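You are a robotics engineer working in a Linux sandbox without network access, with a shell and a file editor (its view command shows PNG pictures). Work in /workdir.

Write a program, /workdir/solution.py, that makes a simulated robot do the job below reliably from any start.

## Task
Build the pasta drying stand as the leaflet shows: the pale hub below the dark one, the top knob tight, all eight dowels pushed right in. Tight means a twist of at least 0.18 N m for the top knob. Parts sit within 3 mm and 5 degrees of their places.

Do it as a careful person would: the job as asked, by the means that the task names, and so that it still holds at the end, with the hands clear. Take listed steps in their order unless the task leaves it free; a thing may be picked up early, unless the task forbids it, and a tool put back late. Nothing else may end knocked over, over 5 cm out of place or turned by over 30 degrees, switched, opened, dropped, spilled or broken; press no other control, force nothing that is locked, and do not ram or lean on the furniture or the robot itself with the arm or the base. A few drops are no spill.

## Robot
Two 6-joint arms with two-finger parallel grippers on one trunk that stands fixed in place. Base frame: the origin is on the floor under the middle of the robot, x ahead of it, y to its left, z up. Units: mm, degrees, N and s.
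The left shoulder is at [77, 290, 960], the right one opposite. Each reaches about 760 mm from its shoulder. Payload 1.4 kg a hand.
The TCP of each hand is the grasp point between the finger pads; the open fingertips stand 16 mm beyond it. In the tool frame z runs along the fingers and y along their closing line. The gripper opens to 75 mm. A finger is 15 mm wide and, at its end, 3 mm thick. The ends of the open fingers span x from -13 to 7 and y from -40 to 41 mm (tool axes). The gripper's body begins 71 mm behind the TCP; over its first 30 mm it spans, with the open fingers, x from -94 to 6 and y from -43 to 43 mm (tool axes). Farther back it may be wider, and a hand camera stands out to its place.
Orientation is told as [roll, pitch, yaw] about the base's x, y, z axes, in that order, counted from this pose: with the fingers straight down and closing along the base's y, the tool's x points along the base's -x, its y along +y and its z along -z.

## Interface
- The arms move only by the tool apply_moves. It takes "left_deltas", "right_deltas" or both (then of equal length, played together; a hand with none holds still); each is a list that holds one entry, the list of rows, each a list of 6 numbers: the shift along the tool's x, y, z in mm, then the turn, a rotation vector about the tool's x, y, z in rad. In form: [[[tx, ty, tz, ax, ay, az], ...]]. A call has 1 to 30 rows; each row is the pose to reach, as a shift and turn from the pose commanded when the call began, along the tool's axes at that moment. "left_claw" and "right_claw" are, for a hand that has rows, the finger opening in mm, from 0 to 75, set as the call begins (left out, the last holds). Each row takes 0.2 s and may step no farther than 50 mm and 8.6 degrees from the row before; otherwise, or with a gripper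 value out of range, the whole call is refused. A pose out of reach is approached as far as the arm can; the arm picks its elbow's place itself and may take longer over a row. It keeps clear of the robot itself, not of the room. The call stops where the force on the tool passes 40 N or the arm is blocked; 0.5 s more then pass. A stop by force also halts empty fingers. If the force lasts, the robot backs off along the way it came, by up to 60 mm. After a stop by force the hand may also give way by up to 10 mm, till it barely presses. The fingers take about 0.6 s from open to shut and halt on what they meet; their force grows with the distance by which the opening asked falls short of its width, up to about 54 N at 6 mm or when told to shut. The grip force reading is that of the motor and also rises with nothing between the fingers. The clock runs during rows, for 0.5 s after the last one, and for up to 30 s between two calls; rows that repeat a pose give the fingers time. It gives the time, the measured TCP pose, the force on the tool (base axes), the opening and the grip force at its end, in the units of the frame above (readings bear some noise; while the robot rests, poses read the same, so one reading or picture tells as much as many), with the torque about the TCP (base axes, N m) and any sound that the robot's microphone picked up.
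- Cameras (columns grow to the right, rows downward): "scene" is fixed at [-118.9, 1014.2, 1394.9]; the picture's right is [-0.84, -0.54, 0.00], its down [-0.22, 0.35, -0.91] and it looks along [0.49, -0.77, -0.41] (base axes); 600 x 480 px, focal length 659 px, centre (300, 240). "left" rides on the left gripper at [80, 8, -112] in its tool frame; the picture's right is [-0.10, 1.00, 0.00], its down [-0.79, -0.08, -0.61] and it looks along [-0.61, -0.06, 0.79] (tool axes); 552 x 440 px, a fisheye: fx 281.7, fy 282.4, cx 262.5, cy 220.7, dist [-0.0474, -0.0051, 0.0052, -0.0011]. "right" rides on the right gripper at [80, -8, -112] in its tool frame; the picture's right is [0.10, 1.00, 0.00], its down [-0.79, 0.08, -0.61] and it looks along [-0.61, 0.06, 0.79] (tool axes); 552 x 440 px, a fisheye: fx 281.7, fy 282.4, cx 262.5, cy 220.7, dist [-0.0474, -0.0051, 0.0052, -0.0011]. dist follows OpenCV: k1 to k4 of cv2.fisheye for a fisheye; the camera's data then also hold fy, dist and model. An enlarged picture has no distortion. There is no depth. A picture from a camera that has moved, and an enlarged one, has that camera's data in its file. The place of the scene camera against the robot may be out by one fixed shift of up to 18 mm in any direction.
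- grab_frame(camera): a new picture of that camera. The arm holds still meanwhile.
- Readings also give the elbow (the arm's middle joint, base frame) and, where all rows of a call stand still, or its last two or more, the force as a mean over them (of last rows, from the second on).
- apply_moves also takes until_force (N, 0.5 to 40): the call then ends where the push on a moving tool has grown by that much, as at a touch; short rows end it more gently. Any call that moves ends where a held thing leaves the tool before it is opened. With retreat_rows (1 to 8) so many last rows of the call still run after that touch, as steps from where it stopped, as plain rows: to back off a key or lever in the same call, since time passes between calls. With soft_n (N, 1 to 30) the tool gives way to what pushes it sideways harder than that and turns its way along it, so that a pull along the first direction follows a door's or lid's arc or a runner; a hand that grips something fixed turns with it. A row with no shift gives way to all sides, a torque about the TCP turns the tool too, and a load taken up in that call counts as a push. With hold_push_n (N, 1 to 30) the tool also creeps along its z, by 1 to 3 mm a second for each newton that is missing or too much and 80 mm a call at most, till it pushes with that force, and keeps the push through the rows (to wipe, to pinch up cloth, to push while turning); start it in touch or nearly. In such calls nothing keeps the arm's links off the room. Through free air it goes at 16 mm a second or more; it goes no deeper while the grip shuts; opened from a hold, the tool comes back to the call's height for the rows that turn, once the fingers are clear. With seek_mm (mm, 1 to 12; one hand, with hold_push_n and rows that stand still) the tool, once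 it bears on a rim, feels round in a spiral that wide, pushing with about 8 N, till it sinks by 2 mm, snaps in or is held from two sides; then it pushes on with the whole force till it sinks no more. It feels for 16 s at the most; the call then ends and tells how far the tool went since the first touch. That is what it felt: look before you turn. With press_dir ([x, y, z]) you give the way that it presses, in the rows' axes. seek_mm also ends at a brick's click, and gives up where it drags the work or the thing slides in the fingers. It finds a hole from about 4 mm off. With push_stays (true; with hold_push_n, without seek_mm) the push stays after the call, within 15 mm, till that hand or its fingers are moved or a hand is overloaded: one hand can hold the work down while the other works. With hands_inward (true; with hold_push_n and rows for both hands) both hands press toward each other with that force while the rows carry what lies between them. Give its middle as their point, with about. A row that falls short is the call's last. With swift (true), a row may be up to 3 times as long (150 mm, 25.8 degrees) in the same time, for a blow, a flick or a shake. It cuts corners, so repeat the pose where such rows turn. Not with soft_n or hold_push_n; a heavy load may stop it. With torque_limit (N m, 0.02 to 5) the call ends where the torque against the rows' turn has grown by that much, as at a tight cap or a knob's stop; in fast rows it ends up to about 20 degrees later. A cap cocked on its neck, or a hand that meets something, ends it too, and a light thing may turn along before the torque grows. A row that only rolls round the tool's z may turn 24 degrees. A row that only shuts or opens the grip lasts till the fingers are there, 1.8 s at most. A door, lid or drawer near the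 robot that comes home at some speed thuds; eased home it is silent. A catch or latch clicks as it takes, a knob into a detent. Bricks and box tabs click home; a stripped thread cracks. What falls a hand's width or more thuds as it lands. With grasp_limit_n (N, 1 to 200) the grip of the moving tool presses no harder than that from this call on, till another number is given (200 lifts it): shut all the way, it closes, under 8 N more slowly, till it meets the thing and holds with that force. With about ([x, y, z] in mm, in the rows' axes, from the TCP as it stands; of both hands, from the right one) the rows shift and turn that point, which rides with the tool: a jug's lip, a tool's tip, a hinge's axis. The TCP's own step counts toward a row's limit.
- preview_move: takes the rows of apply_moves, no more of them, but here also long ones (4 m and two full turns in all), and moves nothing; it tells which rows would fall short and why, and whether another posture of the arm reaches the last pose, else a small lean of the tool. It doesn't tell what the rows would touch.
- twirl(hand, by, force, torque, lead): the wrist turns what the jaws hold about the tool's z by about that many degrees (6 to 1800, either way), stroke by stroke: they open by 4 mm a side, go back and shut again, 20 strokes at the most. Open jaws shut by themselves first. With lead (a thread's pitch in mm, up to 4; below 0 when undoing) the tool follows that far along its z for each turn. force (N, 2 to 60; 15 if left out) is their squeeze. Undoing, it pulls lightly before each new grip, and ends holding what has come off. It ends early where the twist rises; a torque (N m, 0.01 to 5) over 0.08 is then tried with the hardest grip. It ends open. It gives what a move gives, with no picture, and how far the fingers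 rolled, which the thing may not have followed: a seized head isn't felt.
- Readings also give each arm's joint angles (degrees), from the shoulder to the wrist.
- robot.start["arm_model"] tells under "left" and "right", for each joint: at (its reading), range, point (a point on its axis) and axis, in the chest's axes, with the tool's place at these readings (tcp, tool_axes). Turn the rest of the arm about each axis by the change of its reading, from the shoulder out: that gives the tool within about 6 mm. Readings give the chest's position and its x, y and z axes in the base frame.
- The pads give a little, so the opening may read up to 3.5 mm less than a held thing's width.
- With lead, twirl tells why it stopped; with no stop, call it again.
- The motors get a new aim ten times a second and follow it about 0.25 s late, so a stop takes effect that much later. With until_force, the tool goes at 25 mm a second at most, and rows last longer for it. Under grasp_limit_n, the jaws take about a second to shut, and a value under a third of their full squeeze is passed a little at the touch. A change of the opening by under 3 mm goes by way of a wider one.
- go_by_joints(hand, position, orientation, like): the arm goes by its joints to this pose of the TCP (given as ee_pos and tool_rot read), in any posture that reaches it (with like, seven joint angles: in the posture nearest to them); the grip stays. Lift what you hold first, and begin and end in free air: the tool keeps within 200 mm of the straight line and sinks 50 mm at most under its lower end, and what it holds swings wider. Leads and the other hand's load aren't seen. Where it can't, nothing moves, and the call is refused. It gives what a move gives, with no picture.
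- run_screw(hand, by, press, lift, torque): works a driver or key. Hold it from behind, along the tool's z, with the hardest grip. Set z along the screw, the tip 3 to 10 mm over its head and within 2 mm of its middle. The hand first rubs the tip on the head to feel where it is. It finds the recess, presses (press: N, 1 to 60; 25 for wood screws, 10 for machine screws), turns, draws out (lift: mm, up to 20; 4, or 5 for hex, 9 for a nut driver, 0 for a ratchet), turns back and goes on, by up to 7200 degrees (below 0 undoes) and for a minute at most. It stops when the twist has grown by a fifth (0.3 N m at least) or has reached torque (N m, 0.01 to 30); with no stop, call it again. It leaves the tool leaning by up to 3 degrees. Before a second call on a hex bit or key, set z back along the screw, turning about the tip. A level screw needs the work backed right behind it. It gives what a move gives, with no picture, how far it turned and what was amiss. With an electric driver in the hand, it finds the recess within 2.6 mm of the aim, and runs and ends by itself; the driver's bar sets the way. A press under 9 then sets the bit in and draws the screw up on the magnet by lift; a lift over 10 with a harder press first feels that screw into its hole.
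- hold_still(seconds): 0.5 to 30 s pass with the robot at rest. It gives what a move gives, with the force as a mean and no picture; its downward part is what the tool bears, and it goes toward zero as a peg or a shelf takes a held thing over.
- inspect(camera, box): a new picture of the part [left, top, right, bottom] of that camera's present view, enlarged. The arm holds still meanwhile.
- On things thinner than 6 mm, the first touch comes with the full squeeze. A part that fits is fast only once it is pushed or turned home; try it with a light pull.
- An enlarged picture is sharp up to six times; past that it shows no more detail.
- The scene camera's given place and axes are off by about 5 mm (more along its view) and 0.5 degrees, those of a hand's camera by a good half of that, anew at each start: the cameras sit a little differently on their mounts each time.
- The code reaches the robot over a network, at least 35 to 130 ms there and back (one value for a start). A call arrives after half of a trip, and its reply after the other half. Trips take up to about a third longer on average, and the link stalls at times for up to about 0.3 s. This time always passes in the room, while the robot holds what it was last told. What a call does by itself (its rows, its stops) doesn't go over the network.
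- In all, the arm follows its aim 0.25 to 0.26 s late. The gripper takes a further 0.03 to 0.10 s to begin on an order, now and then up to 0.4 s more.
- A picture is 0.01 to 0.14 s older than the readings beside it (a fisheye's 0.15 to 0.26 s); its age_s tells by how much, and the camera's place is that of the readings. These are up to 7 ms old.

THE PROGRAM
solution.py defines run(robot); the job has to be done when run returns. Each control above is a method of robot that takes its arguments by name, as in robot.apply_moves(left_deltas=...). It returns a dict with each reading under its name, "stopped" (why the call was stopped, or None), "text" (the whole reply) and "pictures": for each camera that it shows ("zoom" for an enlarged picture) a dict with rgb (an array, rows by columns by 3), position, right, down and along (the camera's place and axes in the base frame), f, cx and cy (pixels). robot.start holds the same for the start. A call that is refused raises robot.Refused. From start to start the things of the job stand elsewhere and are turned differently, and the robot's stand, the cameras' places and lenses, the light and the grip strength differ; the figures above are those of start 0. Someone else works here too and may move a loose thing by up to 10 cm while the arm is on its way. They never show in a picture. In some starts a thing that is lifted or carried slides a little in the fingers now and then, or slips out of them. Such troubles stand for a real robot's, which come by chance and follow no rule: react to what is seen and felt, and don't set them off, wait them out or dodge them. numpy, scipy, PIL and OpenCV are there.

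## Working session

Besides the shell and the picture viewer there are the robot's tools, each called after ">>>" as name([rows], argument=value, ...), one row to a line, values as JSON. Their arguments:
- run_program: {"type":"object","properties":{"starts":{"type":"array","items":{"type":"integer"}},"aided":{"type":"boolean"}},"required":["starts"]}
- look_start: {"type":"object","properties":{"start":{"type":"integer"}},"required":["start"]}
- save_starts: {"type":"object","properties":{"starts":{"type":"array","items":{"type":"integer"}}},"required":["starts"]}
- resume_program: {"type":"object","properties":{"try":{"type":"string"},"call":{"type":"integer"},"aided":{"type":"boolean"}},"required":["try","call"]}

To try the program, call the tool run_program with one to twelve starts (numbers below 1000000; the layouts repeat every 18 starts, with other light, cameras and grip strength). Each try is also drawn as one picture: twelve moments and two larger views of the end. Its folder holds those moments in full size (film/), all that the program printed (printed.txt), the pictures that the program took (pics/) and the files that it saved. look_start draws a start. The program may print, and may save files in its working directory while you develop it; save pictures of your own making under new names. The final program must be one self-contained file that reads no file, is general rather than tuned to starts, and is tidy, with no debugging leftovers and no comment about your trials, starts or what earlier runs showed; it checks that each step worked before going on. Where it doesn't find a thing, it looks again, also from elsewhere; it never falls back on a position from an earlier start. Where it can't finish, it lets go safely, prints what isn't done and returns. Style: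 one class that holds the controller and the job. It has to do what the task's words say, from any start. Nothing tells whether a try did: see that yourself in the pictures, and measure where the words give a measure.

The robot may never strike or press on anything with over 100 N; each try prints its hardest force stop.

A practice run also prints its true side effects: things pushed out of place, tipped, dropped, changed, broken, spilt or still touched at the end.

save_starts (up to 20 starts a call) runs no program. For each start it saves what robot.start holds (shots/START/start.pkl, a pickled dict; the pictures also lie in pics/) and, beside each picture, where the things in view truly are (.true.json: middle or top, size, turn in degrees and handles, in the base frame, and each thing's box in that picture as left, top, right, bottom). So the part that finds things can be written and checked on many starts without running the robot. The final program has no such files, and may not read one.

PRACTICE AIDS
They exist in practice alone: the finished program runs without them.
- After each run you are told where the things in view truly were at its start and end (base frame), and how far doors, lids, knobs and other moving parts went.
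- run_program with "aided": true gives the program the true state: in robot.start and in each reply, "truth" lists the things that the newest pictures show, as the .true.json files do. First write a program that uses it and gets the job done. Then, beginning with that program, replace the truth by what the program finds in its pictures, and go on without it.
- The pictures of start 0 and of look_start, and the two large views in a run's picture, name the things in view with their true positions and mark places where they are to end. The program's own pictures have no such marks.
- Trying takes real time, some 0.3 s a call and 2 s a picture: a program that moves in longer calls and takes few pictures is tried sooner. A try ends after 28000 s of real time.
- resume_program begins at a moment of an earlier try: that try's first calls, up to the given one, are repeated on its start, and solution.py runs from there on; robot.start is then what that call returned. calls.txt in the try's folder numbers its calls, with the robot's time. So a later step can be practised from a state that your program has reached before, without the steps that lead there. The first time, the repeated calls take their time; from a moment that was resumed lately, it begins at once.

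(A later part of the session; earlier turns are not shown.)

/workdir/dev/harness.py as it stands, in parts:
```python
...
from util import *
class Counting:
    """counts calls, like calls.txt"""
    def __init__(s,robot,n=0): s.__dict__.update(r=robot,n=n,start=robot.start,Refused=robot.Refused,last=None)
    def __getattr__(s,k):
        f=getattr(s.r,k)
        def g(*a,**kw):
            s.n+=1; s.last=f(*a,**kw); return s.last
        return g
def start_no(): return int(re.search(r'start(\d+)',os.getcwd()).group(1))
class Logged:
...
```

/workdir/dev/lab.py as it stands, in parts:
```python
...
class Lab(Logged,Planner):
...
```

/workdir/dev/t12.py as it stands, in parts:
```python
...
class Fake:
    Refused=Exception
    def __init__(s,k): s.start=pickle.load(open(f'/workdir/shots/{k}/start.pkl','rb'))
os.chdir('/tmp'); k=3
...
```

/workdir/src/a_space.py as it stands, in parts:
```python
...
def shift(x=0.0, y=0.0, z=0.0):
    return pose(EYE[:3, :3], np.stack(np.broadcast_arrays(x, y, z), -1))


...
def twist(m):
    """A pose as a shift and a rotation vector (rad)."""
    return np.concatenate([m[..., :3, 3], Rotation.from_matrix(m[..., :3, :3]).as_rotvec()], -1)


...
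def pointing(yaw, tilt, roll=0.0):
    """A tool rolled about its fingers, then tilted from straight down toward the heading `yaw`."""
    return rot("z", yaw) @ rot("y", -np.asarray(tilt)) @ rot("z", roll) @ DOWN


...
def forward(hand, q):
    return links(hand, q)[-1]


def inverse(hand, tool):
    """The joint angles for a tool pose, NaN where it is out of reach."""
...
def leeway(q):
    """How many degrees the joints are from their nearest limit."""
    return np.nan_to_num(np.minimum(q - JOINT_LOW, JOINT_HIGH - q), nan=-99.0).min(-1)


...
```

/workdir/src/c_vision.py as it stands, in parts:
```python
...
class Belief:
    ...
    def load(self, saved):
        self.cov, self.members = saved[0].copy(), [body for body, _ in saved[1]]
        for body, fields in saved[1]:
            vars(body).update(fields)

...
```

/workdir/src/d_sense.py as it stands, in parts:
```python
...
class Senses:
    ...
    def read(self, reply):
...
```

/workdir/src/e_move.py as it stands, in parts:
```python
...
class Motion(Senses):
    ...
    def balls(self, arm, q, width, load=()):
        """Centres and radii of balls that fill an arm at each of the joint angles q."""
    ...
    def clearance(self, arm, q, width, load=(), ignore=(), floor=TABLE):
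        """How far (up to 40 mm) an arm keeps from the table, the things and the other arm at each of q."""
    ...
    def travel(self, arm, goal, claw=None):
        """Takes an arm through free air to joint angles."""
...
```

View /workdir/v/a.png

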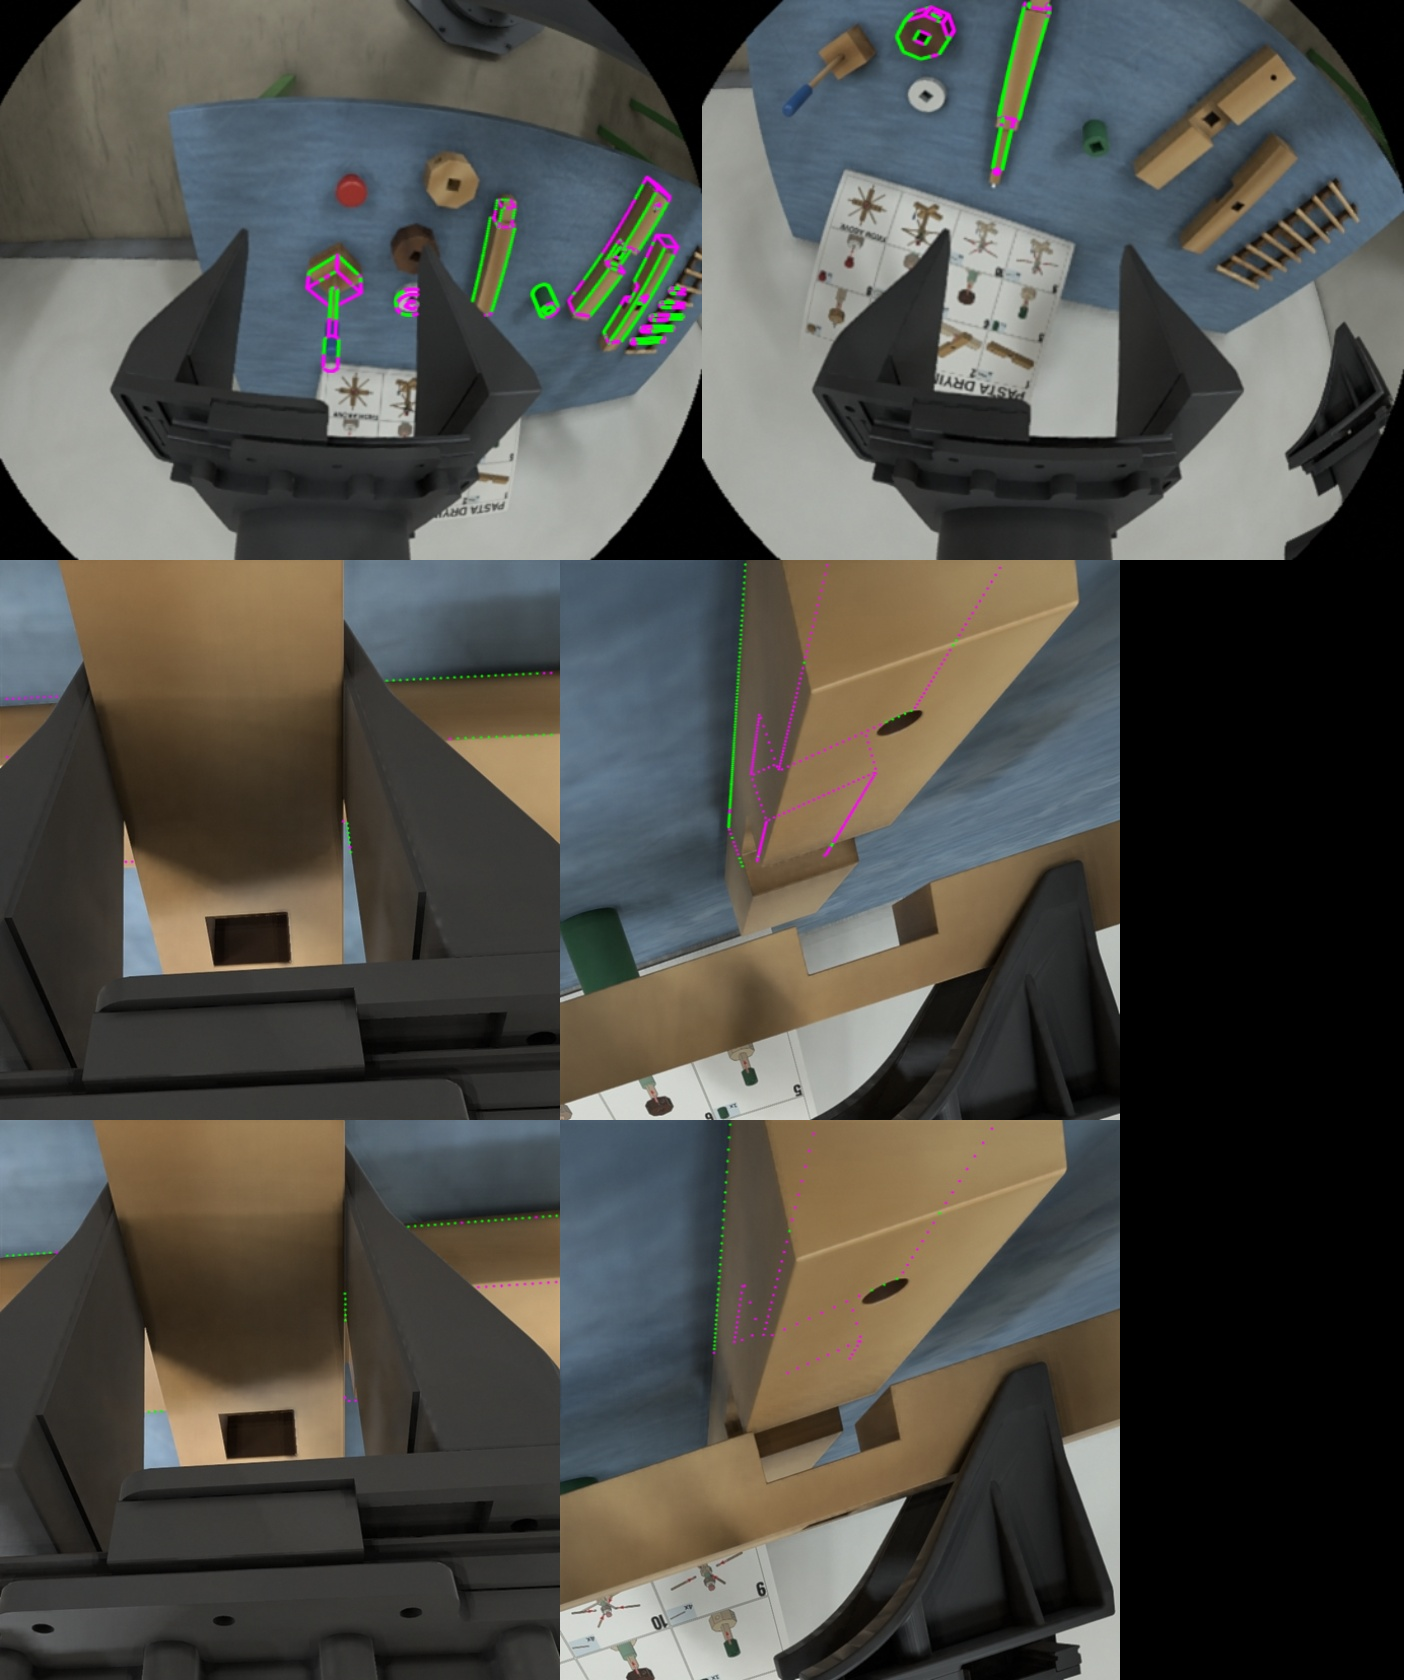

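```bash
cd /workdir; python3 - <<'EOF'
p='/workdir/dev/harness.py'; s=open(p).read()
s=s.replace("s.n+=1; s.last=f(*a,**kw); return s.last","s.n+=1; s.last=f(*a,**kw)\n            if RECORD: pickle.dump((s.n,k,kw,s.last),open('replies.pkl','ab'))\n            return s.last").replace("class Counting:","RECORD=True\ndef replies(path):\n    f=open(path,'rb'); L=[]\n    while True:\n        try: L.append(pickle.load(f))\n        except EOFError: return L\nclass Counting:")
s=s.replace("if not re.match(r'\\s*(t:|left_|right_|chest|truth)',l)","if not re.match(r'\\s*(t:|left_|right_|chest|truth|(left|right) joints allow)',l)")
open(p,'w').write(s)
EOF
cat > solution.py <<'EOF'
import sys; sys.path.insert(0,'/workdir/dev')
from lab import *
def run(robot):
    J=Lab(Counting(robot)); rng=np.random.default_rng(start_no()); L=[]
    def probe(n,lo,hi,tag,keep):
        k=0
        while k<n:
            v=rng.uniform(lo,hi); T=shift(*v[:3])@pointing(*v[3:]); q=inverse('left',T)
            if leeway(q)<3 or not keep(q): continue
            k+=1; r=robot.preview_move(left_deltas=[[twist(inv(J.left.command)@T).tolist()]])
            L.append((tag,q,J.right.joints,J.left.joints,r['text']))
    J.travel(J.right,J.right.rest); J.travel(J.left,inverse('left',shift(400,200,980)@pointing(-20,30)))
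    if start_no()==3:
        probe(330,[100,-100,790,-100,0,-30],[380,550,1100,60,90,30],'body',lambda q:(lambda c,r:(c[:-10,0]-r[:-10]).min()<190)(*J.balls(J.left,q,75)))
    else:
        J.travel(J.right,inverse('right',shift(400,-10,1040)@pointing(40,35)))
        probe(300,[250,-50,900,-100,0,-30],[520,250,1120,0,90,30],'arm',lambda q:-25<J.clearance(J.left,q,75)<39)
    pickle.dump(L,open('probe.pkl','wb'))
EOF
```

```text
(no output)
```

>>> run_program(starts=[3,8], aided=true)

```text
start 3: the program ran to its end; ended at 44 s after 334 calls; force stops 0; side effects: none; picture: runs/013_start3/film.png
truly, at the start (base frame, mm): drilled foot bar middle [442.0, 62.0, 755.0], turned 168.0 degrees; cross bar middle [540.0, 191.0, 755.0], turned -178.0 degrees; post middle [527.0, -168.0, 753.0], turned -85.0 degrees; lifting rod middle [498.0, -385.0, 818.0], turned -143.0 degrees; pale hub middle [360.0, -260.0, 754.0], turned 176.0 degrees; dowel middle [416.0, 400.0, 757.0], turned 175.0 degrees; dowel middle [458.0, 396.0, 757.0], turned 175.0 degrees; dowel middle [499.0, 392.0, 757.0], turned 175.0 degrees; dowel middle [541.0, 388.0, 757.0], turned 175.0 degrees; dark hub middle [460.0, -286.0, 754.0], turned -110.0 degrees; dowel middle [583.0, 384.0, 757.0], turned 175.0 degrees; dowel middle [625.0, 380.0, 757.0], turned 175.0 degrees; dowel middle [667.0, 376.0, 757.0], turned 175.0 degrees; dowel middle [709.0, 372.0, 757.0], turned 175.0 degrees; spacer middle [538.0, -57.0, 760.0], turned 47.0 degrees; cover disc middle [552.0, -274.0, 745.0], turned -120.0 degrees
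truly, at the end (base frame, mm): drilled foot bar middle [442.0, 62.0, 755.0], turned 168.0 degrees; cross bar middle [540.0, 191.0, 755.0], turned -178.0 degrees; post middle [527.0, -168.0, 753.0], turned -85.0 degrees; lifting rod middle [498.0, -385.0, 818.0], turned -143.0 degrees; pale hub middle [360.0, -260.0, 754.0], turned 176.0 degrees; dowel middle [416.0, 400.0, 757.0], turned 175.0 degrees; dowel middle [458.0, 396.0, 757.0], turned 175.0 degrees; dowel middle [499.0, 392.0, 757.0], turned 175.0 degrees; dowel middle [541.0, 388.0, 757.0], turned 175.0 degrees; dark hub middle [460.0, -286.0, 754.0], turned -110.0 degrees; dowel middle [583.0, 384.0, 757.0], turned 175.0 degrees; dowel middle [625.0, 380.0, 757.0], turned 175.0 degrees; dowel middle [667.0, 376.0, 757.0], turned 175.0 degrees; dowel middle [709.0, 372.0, 757.0], turned 175.0 degrees; spacer middle [538.0, -57.0, 760.0], turned 47.0 degrees; cover disc middle [552.0, -274.0, 745.0], turned -120.0 degrees

start 8: the program ran to its end; ended at 49 s after 305 calls; force stops 0; side effects: none; picture: runs/013_start8/film.png
truly, at the start (base frame, mm): drilled foot bar middle [373.0, 22.0, 755.0], turned 88.0 degrees; cross bar middle [631.0, 76.0, 755.0], turned -114.0 degrees; post middle [465.0, -166.0, 753.0], turned -86.0 degrees; lifting rod middle [530.0, -349.0, 818.0], turned -169.0 degrees; pale hub middle [379.0, -247.0, 754.0], turned -94.0 degrees; dowel middle [386.0, 361.0, 757.0], turned -174.0 degrees; dowel middle [428.0, 365.0, 757.0], turned -174.0 degrees; dowel middle [470.0, 370.0, 757.0], turned -174.0 degrees; dowel middle [512.0, 375.0, 757.0], turned -174.0 degrees; dark hub middle [471.0, -268.0, 754.0], turned -101.0 degrees; dowel middle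 [553.0, 379.0, 757.0], turned -174.0 degrees; dowel middle [595.0, 384.0, 757.0], turned -174.0 degrees; dowel middle [637.0, 389.0, 757.0], turned -174.0 degrees; dowel middle [679.0, 393.0, 757.0], turned -174.0 degrees; spacer middle [491.0, 4.0, 760.0], turned -138.0 degrees; cover disc middle [585.0, -464.0, 745.0], turned 66.0 degrees
truly, at the end (base frame, mm): drilled foot bar middle [373.0, 22.0, 755.0], turned 88.0 degrees; cross bar middle [631.0, 76.0, 755.0], turned -114.0 degrees; post middle [465.0, -166.0, 753.0], turned -86.0 degrees; lifting rod middle [530.0, -349.0, 818.0], turned -169.0 degrees; pale hub middle [379.0, -247.0, 754.0], turned -94.0 degrees; dowel middle [386.0, 361.0, 757.0], turned -174.0 degrees; dowel middle [428.0, 365.0, 757.0], turned -174.0 degrees; dowel middle [470.0, 370.0, 757.0], turned -174.0 degrees; dowel middle [512.0, 375.0, 757.0], turned -174.0 degrees; dark hub middle [471.0, -268.0, 754.0], turned -101.0 degrees; dowel middle [553.0, 379.0, 757.0], turned -174.0 degrees; dowel middle [595.0, 384.0, 757.0], turned -174.0 degrees; dowel middle [637.0, 389.0, 757.0], turned -174.0 degrees; dowel middle [679.0, 393.0, 757.0], turned -174.0 degrees; spacer middle [491.0, 4.0, 760.0], turned -138.0 degrees; cover disc middle [585.0, -464.0, 745.0], turned 66.0 degrees
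```

```bash
cd /workdir/dev; cat > t13.py <<'EOF'
from lab import *
import collections
class Fake:
    Refused=Exception
    def __init__(s,k): s.start=pickle.load(open(f'/workdir/shots/{k}/start.pkl','rb'))
os.chdir('/tmp'); J=Lab(Counting(Fake(3)))
for k in (3,8):
    L=pickle.load(open(f'/workdir/runs/013_start{k}/probe.pkl','rb'))
    print(collections.Counter(re.sub(r'[-\d.]+','#',l[4])[:150] for l in L).most_common(6))
    R=[]
    for tag,q,qr,ql,t in L:
        J.right.joints=qr; c,r=J.balls(J.left,q,75)
        bad='meet' in t
        if k==3:
            i=np.argmin((c[:,0]-r+1000*(np.abs(c[:,1])-r>150))); R.append((bad,c[i,0]-r[i],*c[i,1:],i,*forward('left',q)[:3,3],q[0]))
        else: R.append((bad,J.clearance(J.left,q,75)))
    R=np.array(R)
    if k==3: print(R[R[:,0]==1].round()[:45]); G=R[R[:,0]==0]; print(G[np.argsort(G[:,1])][:25].round())
    else: print(np.sort(R[R[:,0]==1,1]).round()[-40:],np.sort(R[R[:,0]==0,1]).round()[:40])
EOF
python3 t13.py | cut -c1-900
```

```text
[('every row is in reach', 278), ("left hand would fall short: row # (row #: the arm would meet the robot's body; short by # mm and # degrees; no clear posture reaches the last pose fro", 49), ("left hand would fall short: row # (row #: the arm would meet the robot's body; short by # mm and # degrees; another posture of the arm reaches the las", 3)]
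[[   1.   66.  194. 1120.   60.  147.  233.  915.   64.]
 [   1. -115.  284. 1180.   55.  177.  359.  898.   -7.]
 [   1.   75.  181. 1226.   56.  178.   86.  841.   63.]
 [   1.   44.  190. 1136.   54.  192.  -67.  837.   73.]
 [   1. -163.  279. 1138.   55.  152.  295.  955.   -7.]
 [   1.   67.  177. 1197.   55.  186.  -50.  845.   65.]
 [   1.   94.  151. 1184.   56.  282.  116.  796.   62.]
 [   1.   60.  167. 1232.   56.  171.  -37.  868.   71.]
 [   1.   53.  165. 1119.   54.  255.  -76.  819.   72.]
 [   1.   22.  326. 1029.   52.  156.  529.  801.  -66.]
 [   1.  -64.  246. 1199.   55.  145.  411.  859.  -36.]
 [   1.   40.  142. 1187.   56.  127.  -69.  812.   81.]
 [   1.   67.  150. 1167.   56.  187.  -63.  854.   70.]
 [   1.   67.  155. 1152.   58.  145.   72.  869.   70.]
 [   1.  -36.  -45.  861.   48.  118.   13.  837.   91.]
 [   1.   14.  132. 1192.   56.  155.  -70.  836.   90.]
 [   1.  -56.  324. 1208.   55.  175.  255.  813.   20.]
 [   1.   60.  155. 1209.   56.  300.   44.  906.   72.]
 [   1.    1.   43.  871.   48.  144.   21.  792.   76.]
 [   1.   51.  181. 1130.   54.  307.  -52.  855.   71.]
 [   1.   18.  321. 1030.   52.  193.  514.  792.  -69.]
 [   1.  -12.    4.  889.   48.  121.  -45.  809.   83.]
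 [   1. -103.  308. 1188.   55.  166.  272.  876.    4.]
 [   1.   13.  185. 1056.   53.  226.  -93.  818.   88.]
 [   1.    5.  111. 1122.   55.  212.  428. 1009.  -88.]
 [   1.  -78.  143. 1132.   55.  117.  370.  945.  -61.]
 [   1.  -39.  299. 1215.   55.  229.  309.  874.   -1.]
 [   1.  -40.    6.  992.   48.  104.  -50.  935.   92.]
 [   1.  -26.    2. 1020.   48.  131.  -15.  967.   87.]
 [   1.  140.  148.  982.   32.  158.  228.  902.   49.]
 [   1.  -82.  264. 1196.   55.  222.  392.  905.  -21.]
 [   1.   44.  186. 1092.   58.  224.   37.  875.   75.]
 [   1.   47.  179. 1207.   56.  153.   11.  806.   75.]
 [   1.   66.  144.  982.   33.  108.  176.  896.   52.]
 [   1.    4.   22.  975.   60.  163.  -62.  828.   92.]
 [   1.   74.   95.  845.   48.  225.  151.  808.   62.]
 [   1.   83.  188. 1050.   59.  138.  171.  806.   58.]
 [   1.   12. -107.  905.   48.  159.  -96.  831.   80.]
 [   1.   40.  150. 1236.   56.  139.  -45.  879.   80.]
 [   1.   12.  117.  937.   48.  109.  171.  824.   57.]
 [   1.    1.   52.  862.   48.  163.   44.  825.   82.]
 [   1.    9.  -88.  970.   48.  113.  -99.  851.   77.]
 [   1.  -45.  294. 1213.   55.  198.  279.  832.   -7.]
 [   1.   58.  180. 1128.   54.  194.   -6.  794.   68.]
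 [   1.   56.  181. 1129.   54.  230.  -93.  801.   69.]]
[[   0. -185.  298. 1113.   55.  205.  296.  997.   -1.]
 [   0. -178.  336. 1118.   55.  320.  311. 1094.   11.]
 [   0. -161.  260. 1138.   55.  151.  315. 1010.  -13.]
 [   0. -152.  319. 1150.   55.  378.  309. 1080.    7.]
 [   0. -151.  260. 1147.   55.  310.  317. 1021.  -14.]
 [   0. -151.  385. 1130.   55.  177.  260.  988.   28.]
 [   0. -150.  324. 1151.   55.  156.  314.  959.    9.]
 [   0. -148.  368. 1141.   55.  302.  308. 1008.   23.]
 [   0. -142.  197. 1128.   55.  199.  340.  996.  -34.]
 [   0. -141.  236. 1150.   55.  355.  303. 1034.  -23.]
 [   0. -141.  343. 1156.   55.  240.  290. 1061.   16.]
 [   0. -136.  241. 1156.   55.  349.  445. 1075.  -22.]
 [   0. -135.  243. 1157.   55.  248.  410.  988.  -21.]
 [   0. -134.  211. 1144.   55.  245.  429. 1024.  -32.]
 [   0. -134.  243. 1158.   55.  271.  452. 1008.  -21.]
 [   0. -130.  401. 1141.   55.  269.  246. 1062.   36.]
 [   0. -127.  273. 1170.   55.  330.  281.  947.  -11.]
 [   0. -125.  353. 1166.   55.  205.  209.  936.   21.]
 [   0. -124.  303. 1174.   55.  332.  338. 1011.    1.]
 [   0. -123.  325. 1173.   55.  206.  306.  936.   11.]
 [   0. -122.  221. 1159.   55.  190.  408.  927.  -31.]
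 [   0. -118.  303. 1178.   55.  200.  303.  936.    1.]
 [   0. -117.  255. 1174.   55.  345.  344.  960.  -19.]
 [   0. -115.  348. 1175.   55.  307.  294. 1007.   21.]
 [   0. -111.  324. 1182.   55.  301.  278. 1050.   11.]]
[('every row is in reach', 248), ('left hand would fall short: row # (row #: the arm would meet the other arm; short by # mm and # degrees; no clear posture reaches the last pose from h', 50), ('left hand would fall short: row # (row #: the arm would meet the other arm; short by # mm and # degrees; another posture of the arm reaches the last p', 2)]
[-21. -21. -20. -19. -19. -19. -19. -18. -18. -17. -17. -17. -16. -16. -15. -15. -15. -14. -14. -13. -13. -12. -11. -10.  -9.  -8.  -8.  -7.  -7.  -7.  -6.  -5.  -3.  -3.  -2.   2.   3.   3.   4.
   9.] [-25. -24. -23. -23. -23. -23. -23. -23. -22. -22. -22. -22. -21. -21. -20. -20. -20. -19. -19. -19. -19. -19. -19. -18. -18. -18. -18. -18. -18. -18. -18. -17. -17. -17. -17. -17. -16. -15. -15.
 -15.]
```

```bash
cd /workdir/dev; cat > t13.py <<'EOF'
from lab import *
class Fake:
    Refused=Exception
    def __init__(s,k): s.start=pickle.load(open(f'/workdir/shots/{k}/start.pkl','rb'))
os.chdir('/tmp'); J=Lab(Counting(Fake(3)))
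L=pickle.load(open(f'/workdir/runs/013_start3/probe.pkl','rb'))
Q=np.array([l[1] for l in L]); bad=np.array(['meet' in l[4] for l in L])
c,r=J.balls(J.left,Q,75); c=np.delete(c,[-10,-9,-8,-7],1); r=np.delete(r,[-10,-9,-8,-7])
def box(lo,hi): return (np.linalg.norm(np.maximum(np.maximum(np.array(lo)-c,c-np.array(hi)),0),axis=-1)-r).min(1)
res=[]
for xa in range(60,200,15):
  for za in range(860,1000,15):
    for ya in (380,450,600):
      g1=box([-500,-ya,0],[xa,ya,za])
      for xb in range(-20,140,20):
        for yb in (60,100,140,180):
          g=np.minimum(g1,box([-500,-yb,0],[xb,yb,1400])); p=g<0
          res.append((3*(bad&~p).sum()+(p&~bad).sum(),(bad&~p).sum(),xa,za,ya,xb,yb))
for x in sorted(res)[:8]: print(*x)
_,_,xa,za,ya,xb,yb=sorted(res)[0]; g=np.minimum(box([-500,-ya,0],[xa,ya,za]),box([-500,-yb,0],[xb,yb,1400]))
for i in np.flatnonzero(bad&(g>0)): print(g[i].round(),Q[i].round(),forward('left',Q[i])[:3,3].round())
EOF
python3 t13.py | cut -c1-900
```

```text
38 10 165 860 450 -20 180
38 11 150 860 450 -20 180
38 11 165 860 450 -20 60
38 11 165 860 450 -20 100
38 12 150 860 450 -20 60
38 12 150 860 450 -20 100
39 11 165 860 450 -20 140
39 11 165 860 450 0 60
33.0 [ 64. -46. 148.  68. 118.  49.] [147. 233. 915.]
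22.0 [ -7. -34. 147.  67.  90. -91.] [177. 359. 898.]
59.0 [ -7. -48. 138.  75.  84.  -2.] [152. 295. 955.]
30.0 [-88. -52. 149.  44.  19. -39.] [ 212.  428. 1009.]
55.0 [ -1. -15. 141.  47.  90.  -6.] [229. 309. 874.]
20.0 [ 49. -53. 153.  56. 100.   1.] [158. 228. 902.]
44.0 [-21. -27. 142.  46. 104.  19.] [222. 392. 905.]
13.0 [ 52. -52. 155.  52.  73. -14.] [108. 176. 896.]
29.0 [ 49. -36. 151.  34.  98.  14.] [202. 158. 898.]
9.0 [ 30. -18. 148.  44.  93.  21.] [187. 217. 858.]
```

```bash
cd /workdir/dev; cat >> t13.py <<'EOF'
print('---')
res=[]
for xa in range(90,220,10):
  for za in range(780,910,10):
    g1=box([-500,-450,0],[xa,450,za])
    for rad in (30,45,60,75):
      for top in (900,960,1000):
        g2=(np.hypot(np.hypot(c[...,0]-60,c[...,1]-300),np.maximum(c[...,2]-top,0))-rad-r).min(1)
        for j3 in (135,145,165):
          p=(np.minimum(g1,g2)<0)|(Q[:,2]>j3)
          res.append((3*(bad&~p).sum()+(p&~bad).sum(),(bad&~p).sum(),xa,za,rad,top,j3))
for x in sorted(res)[:10]: print(*x)
p=pickle.load(open('/workdir/shots/0/start.pkl','rb'))['pictures']['scene']
for px in ((367,422),(411,365),(441,345),(517,388)):
    d=np.array(p['along'])+np.array(p['right'])*(px[0]-p['cx'])/p['f']+np.array(p['down'])*(px[1]-p['cy'])/p['f']
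    print(px,[(np.array(p['position'])+d*(z-p['position'][2])/d[2]).round() for z in (830,860,893)])
EOF
python3 t13.py | sed -n '/---/,$p'
```

```text
---
19 3 150 860 75 960 165
20 3 160 860 75 960 165
21 2 170 860 75 960 165
23 3 150 870 75 960 165
26 2 180 860 75 960 165
26 3 150 880 75 960 165
26 3 160 870 75 960 165
27 5 150 860 60 1000 165
27 8 150 860 60 960 165
28 2 160 880 75 960 165
(367, 422) [array([173., 394., 830.]), array([158., 427., 860.]), array([141., 463., 893.])]
(411, 365) [array([177., 246., 830.]), array([161., 287., 860.]), array([144., 332., 893.])]
(441, 345) [array([159., 173., 830.]), array([144., 217., 860.]), array([128., 267., 893.])]
(517, 388) [array([ 30., 218., 830.]), array([ 22., 260., 860.]), array([ 13., 307., 893.])]
```

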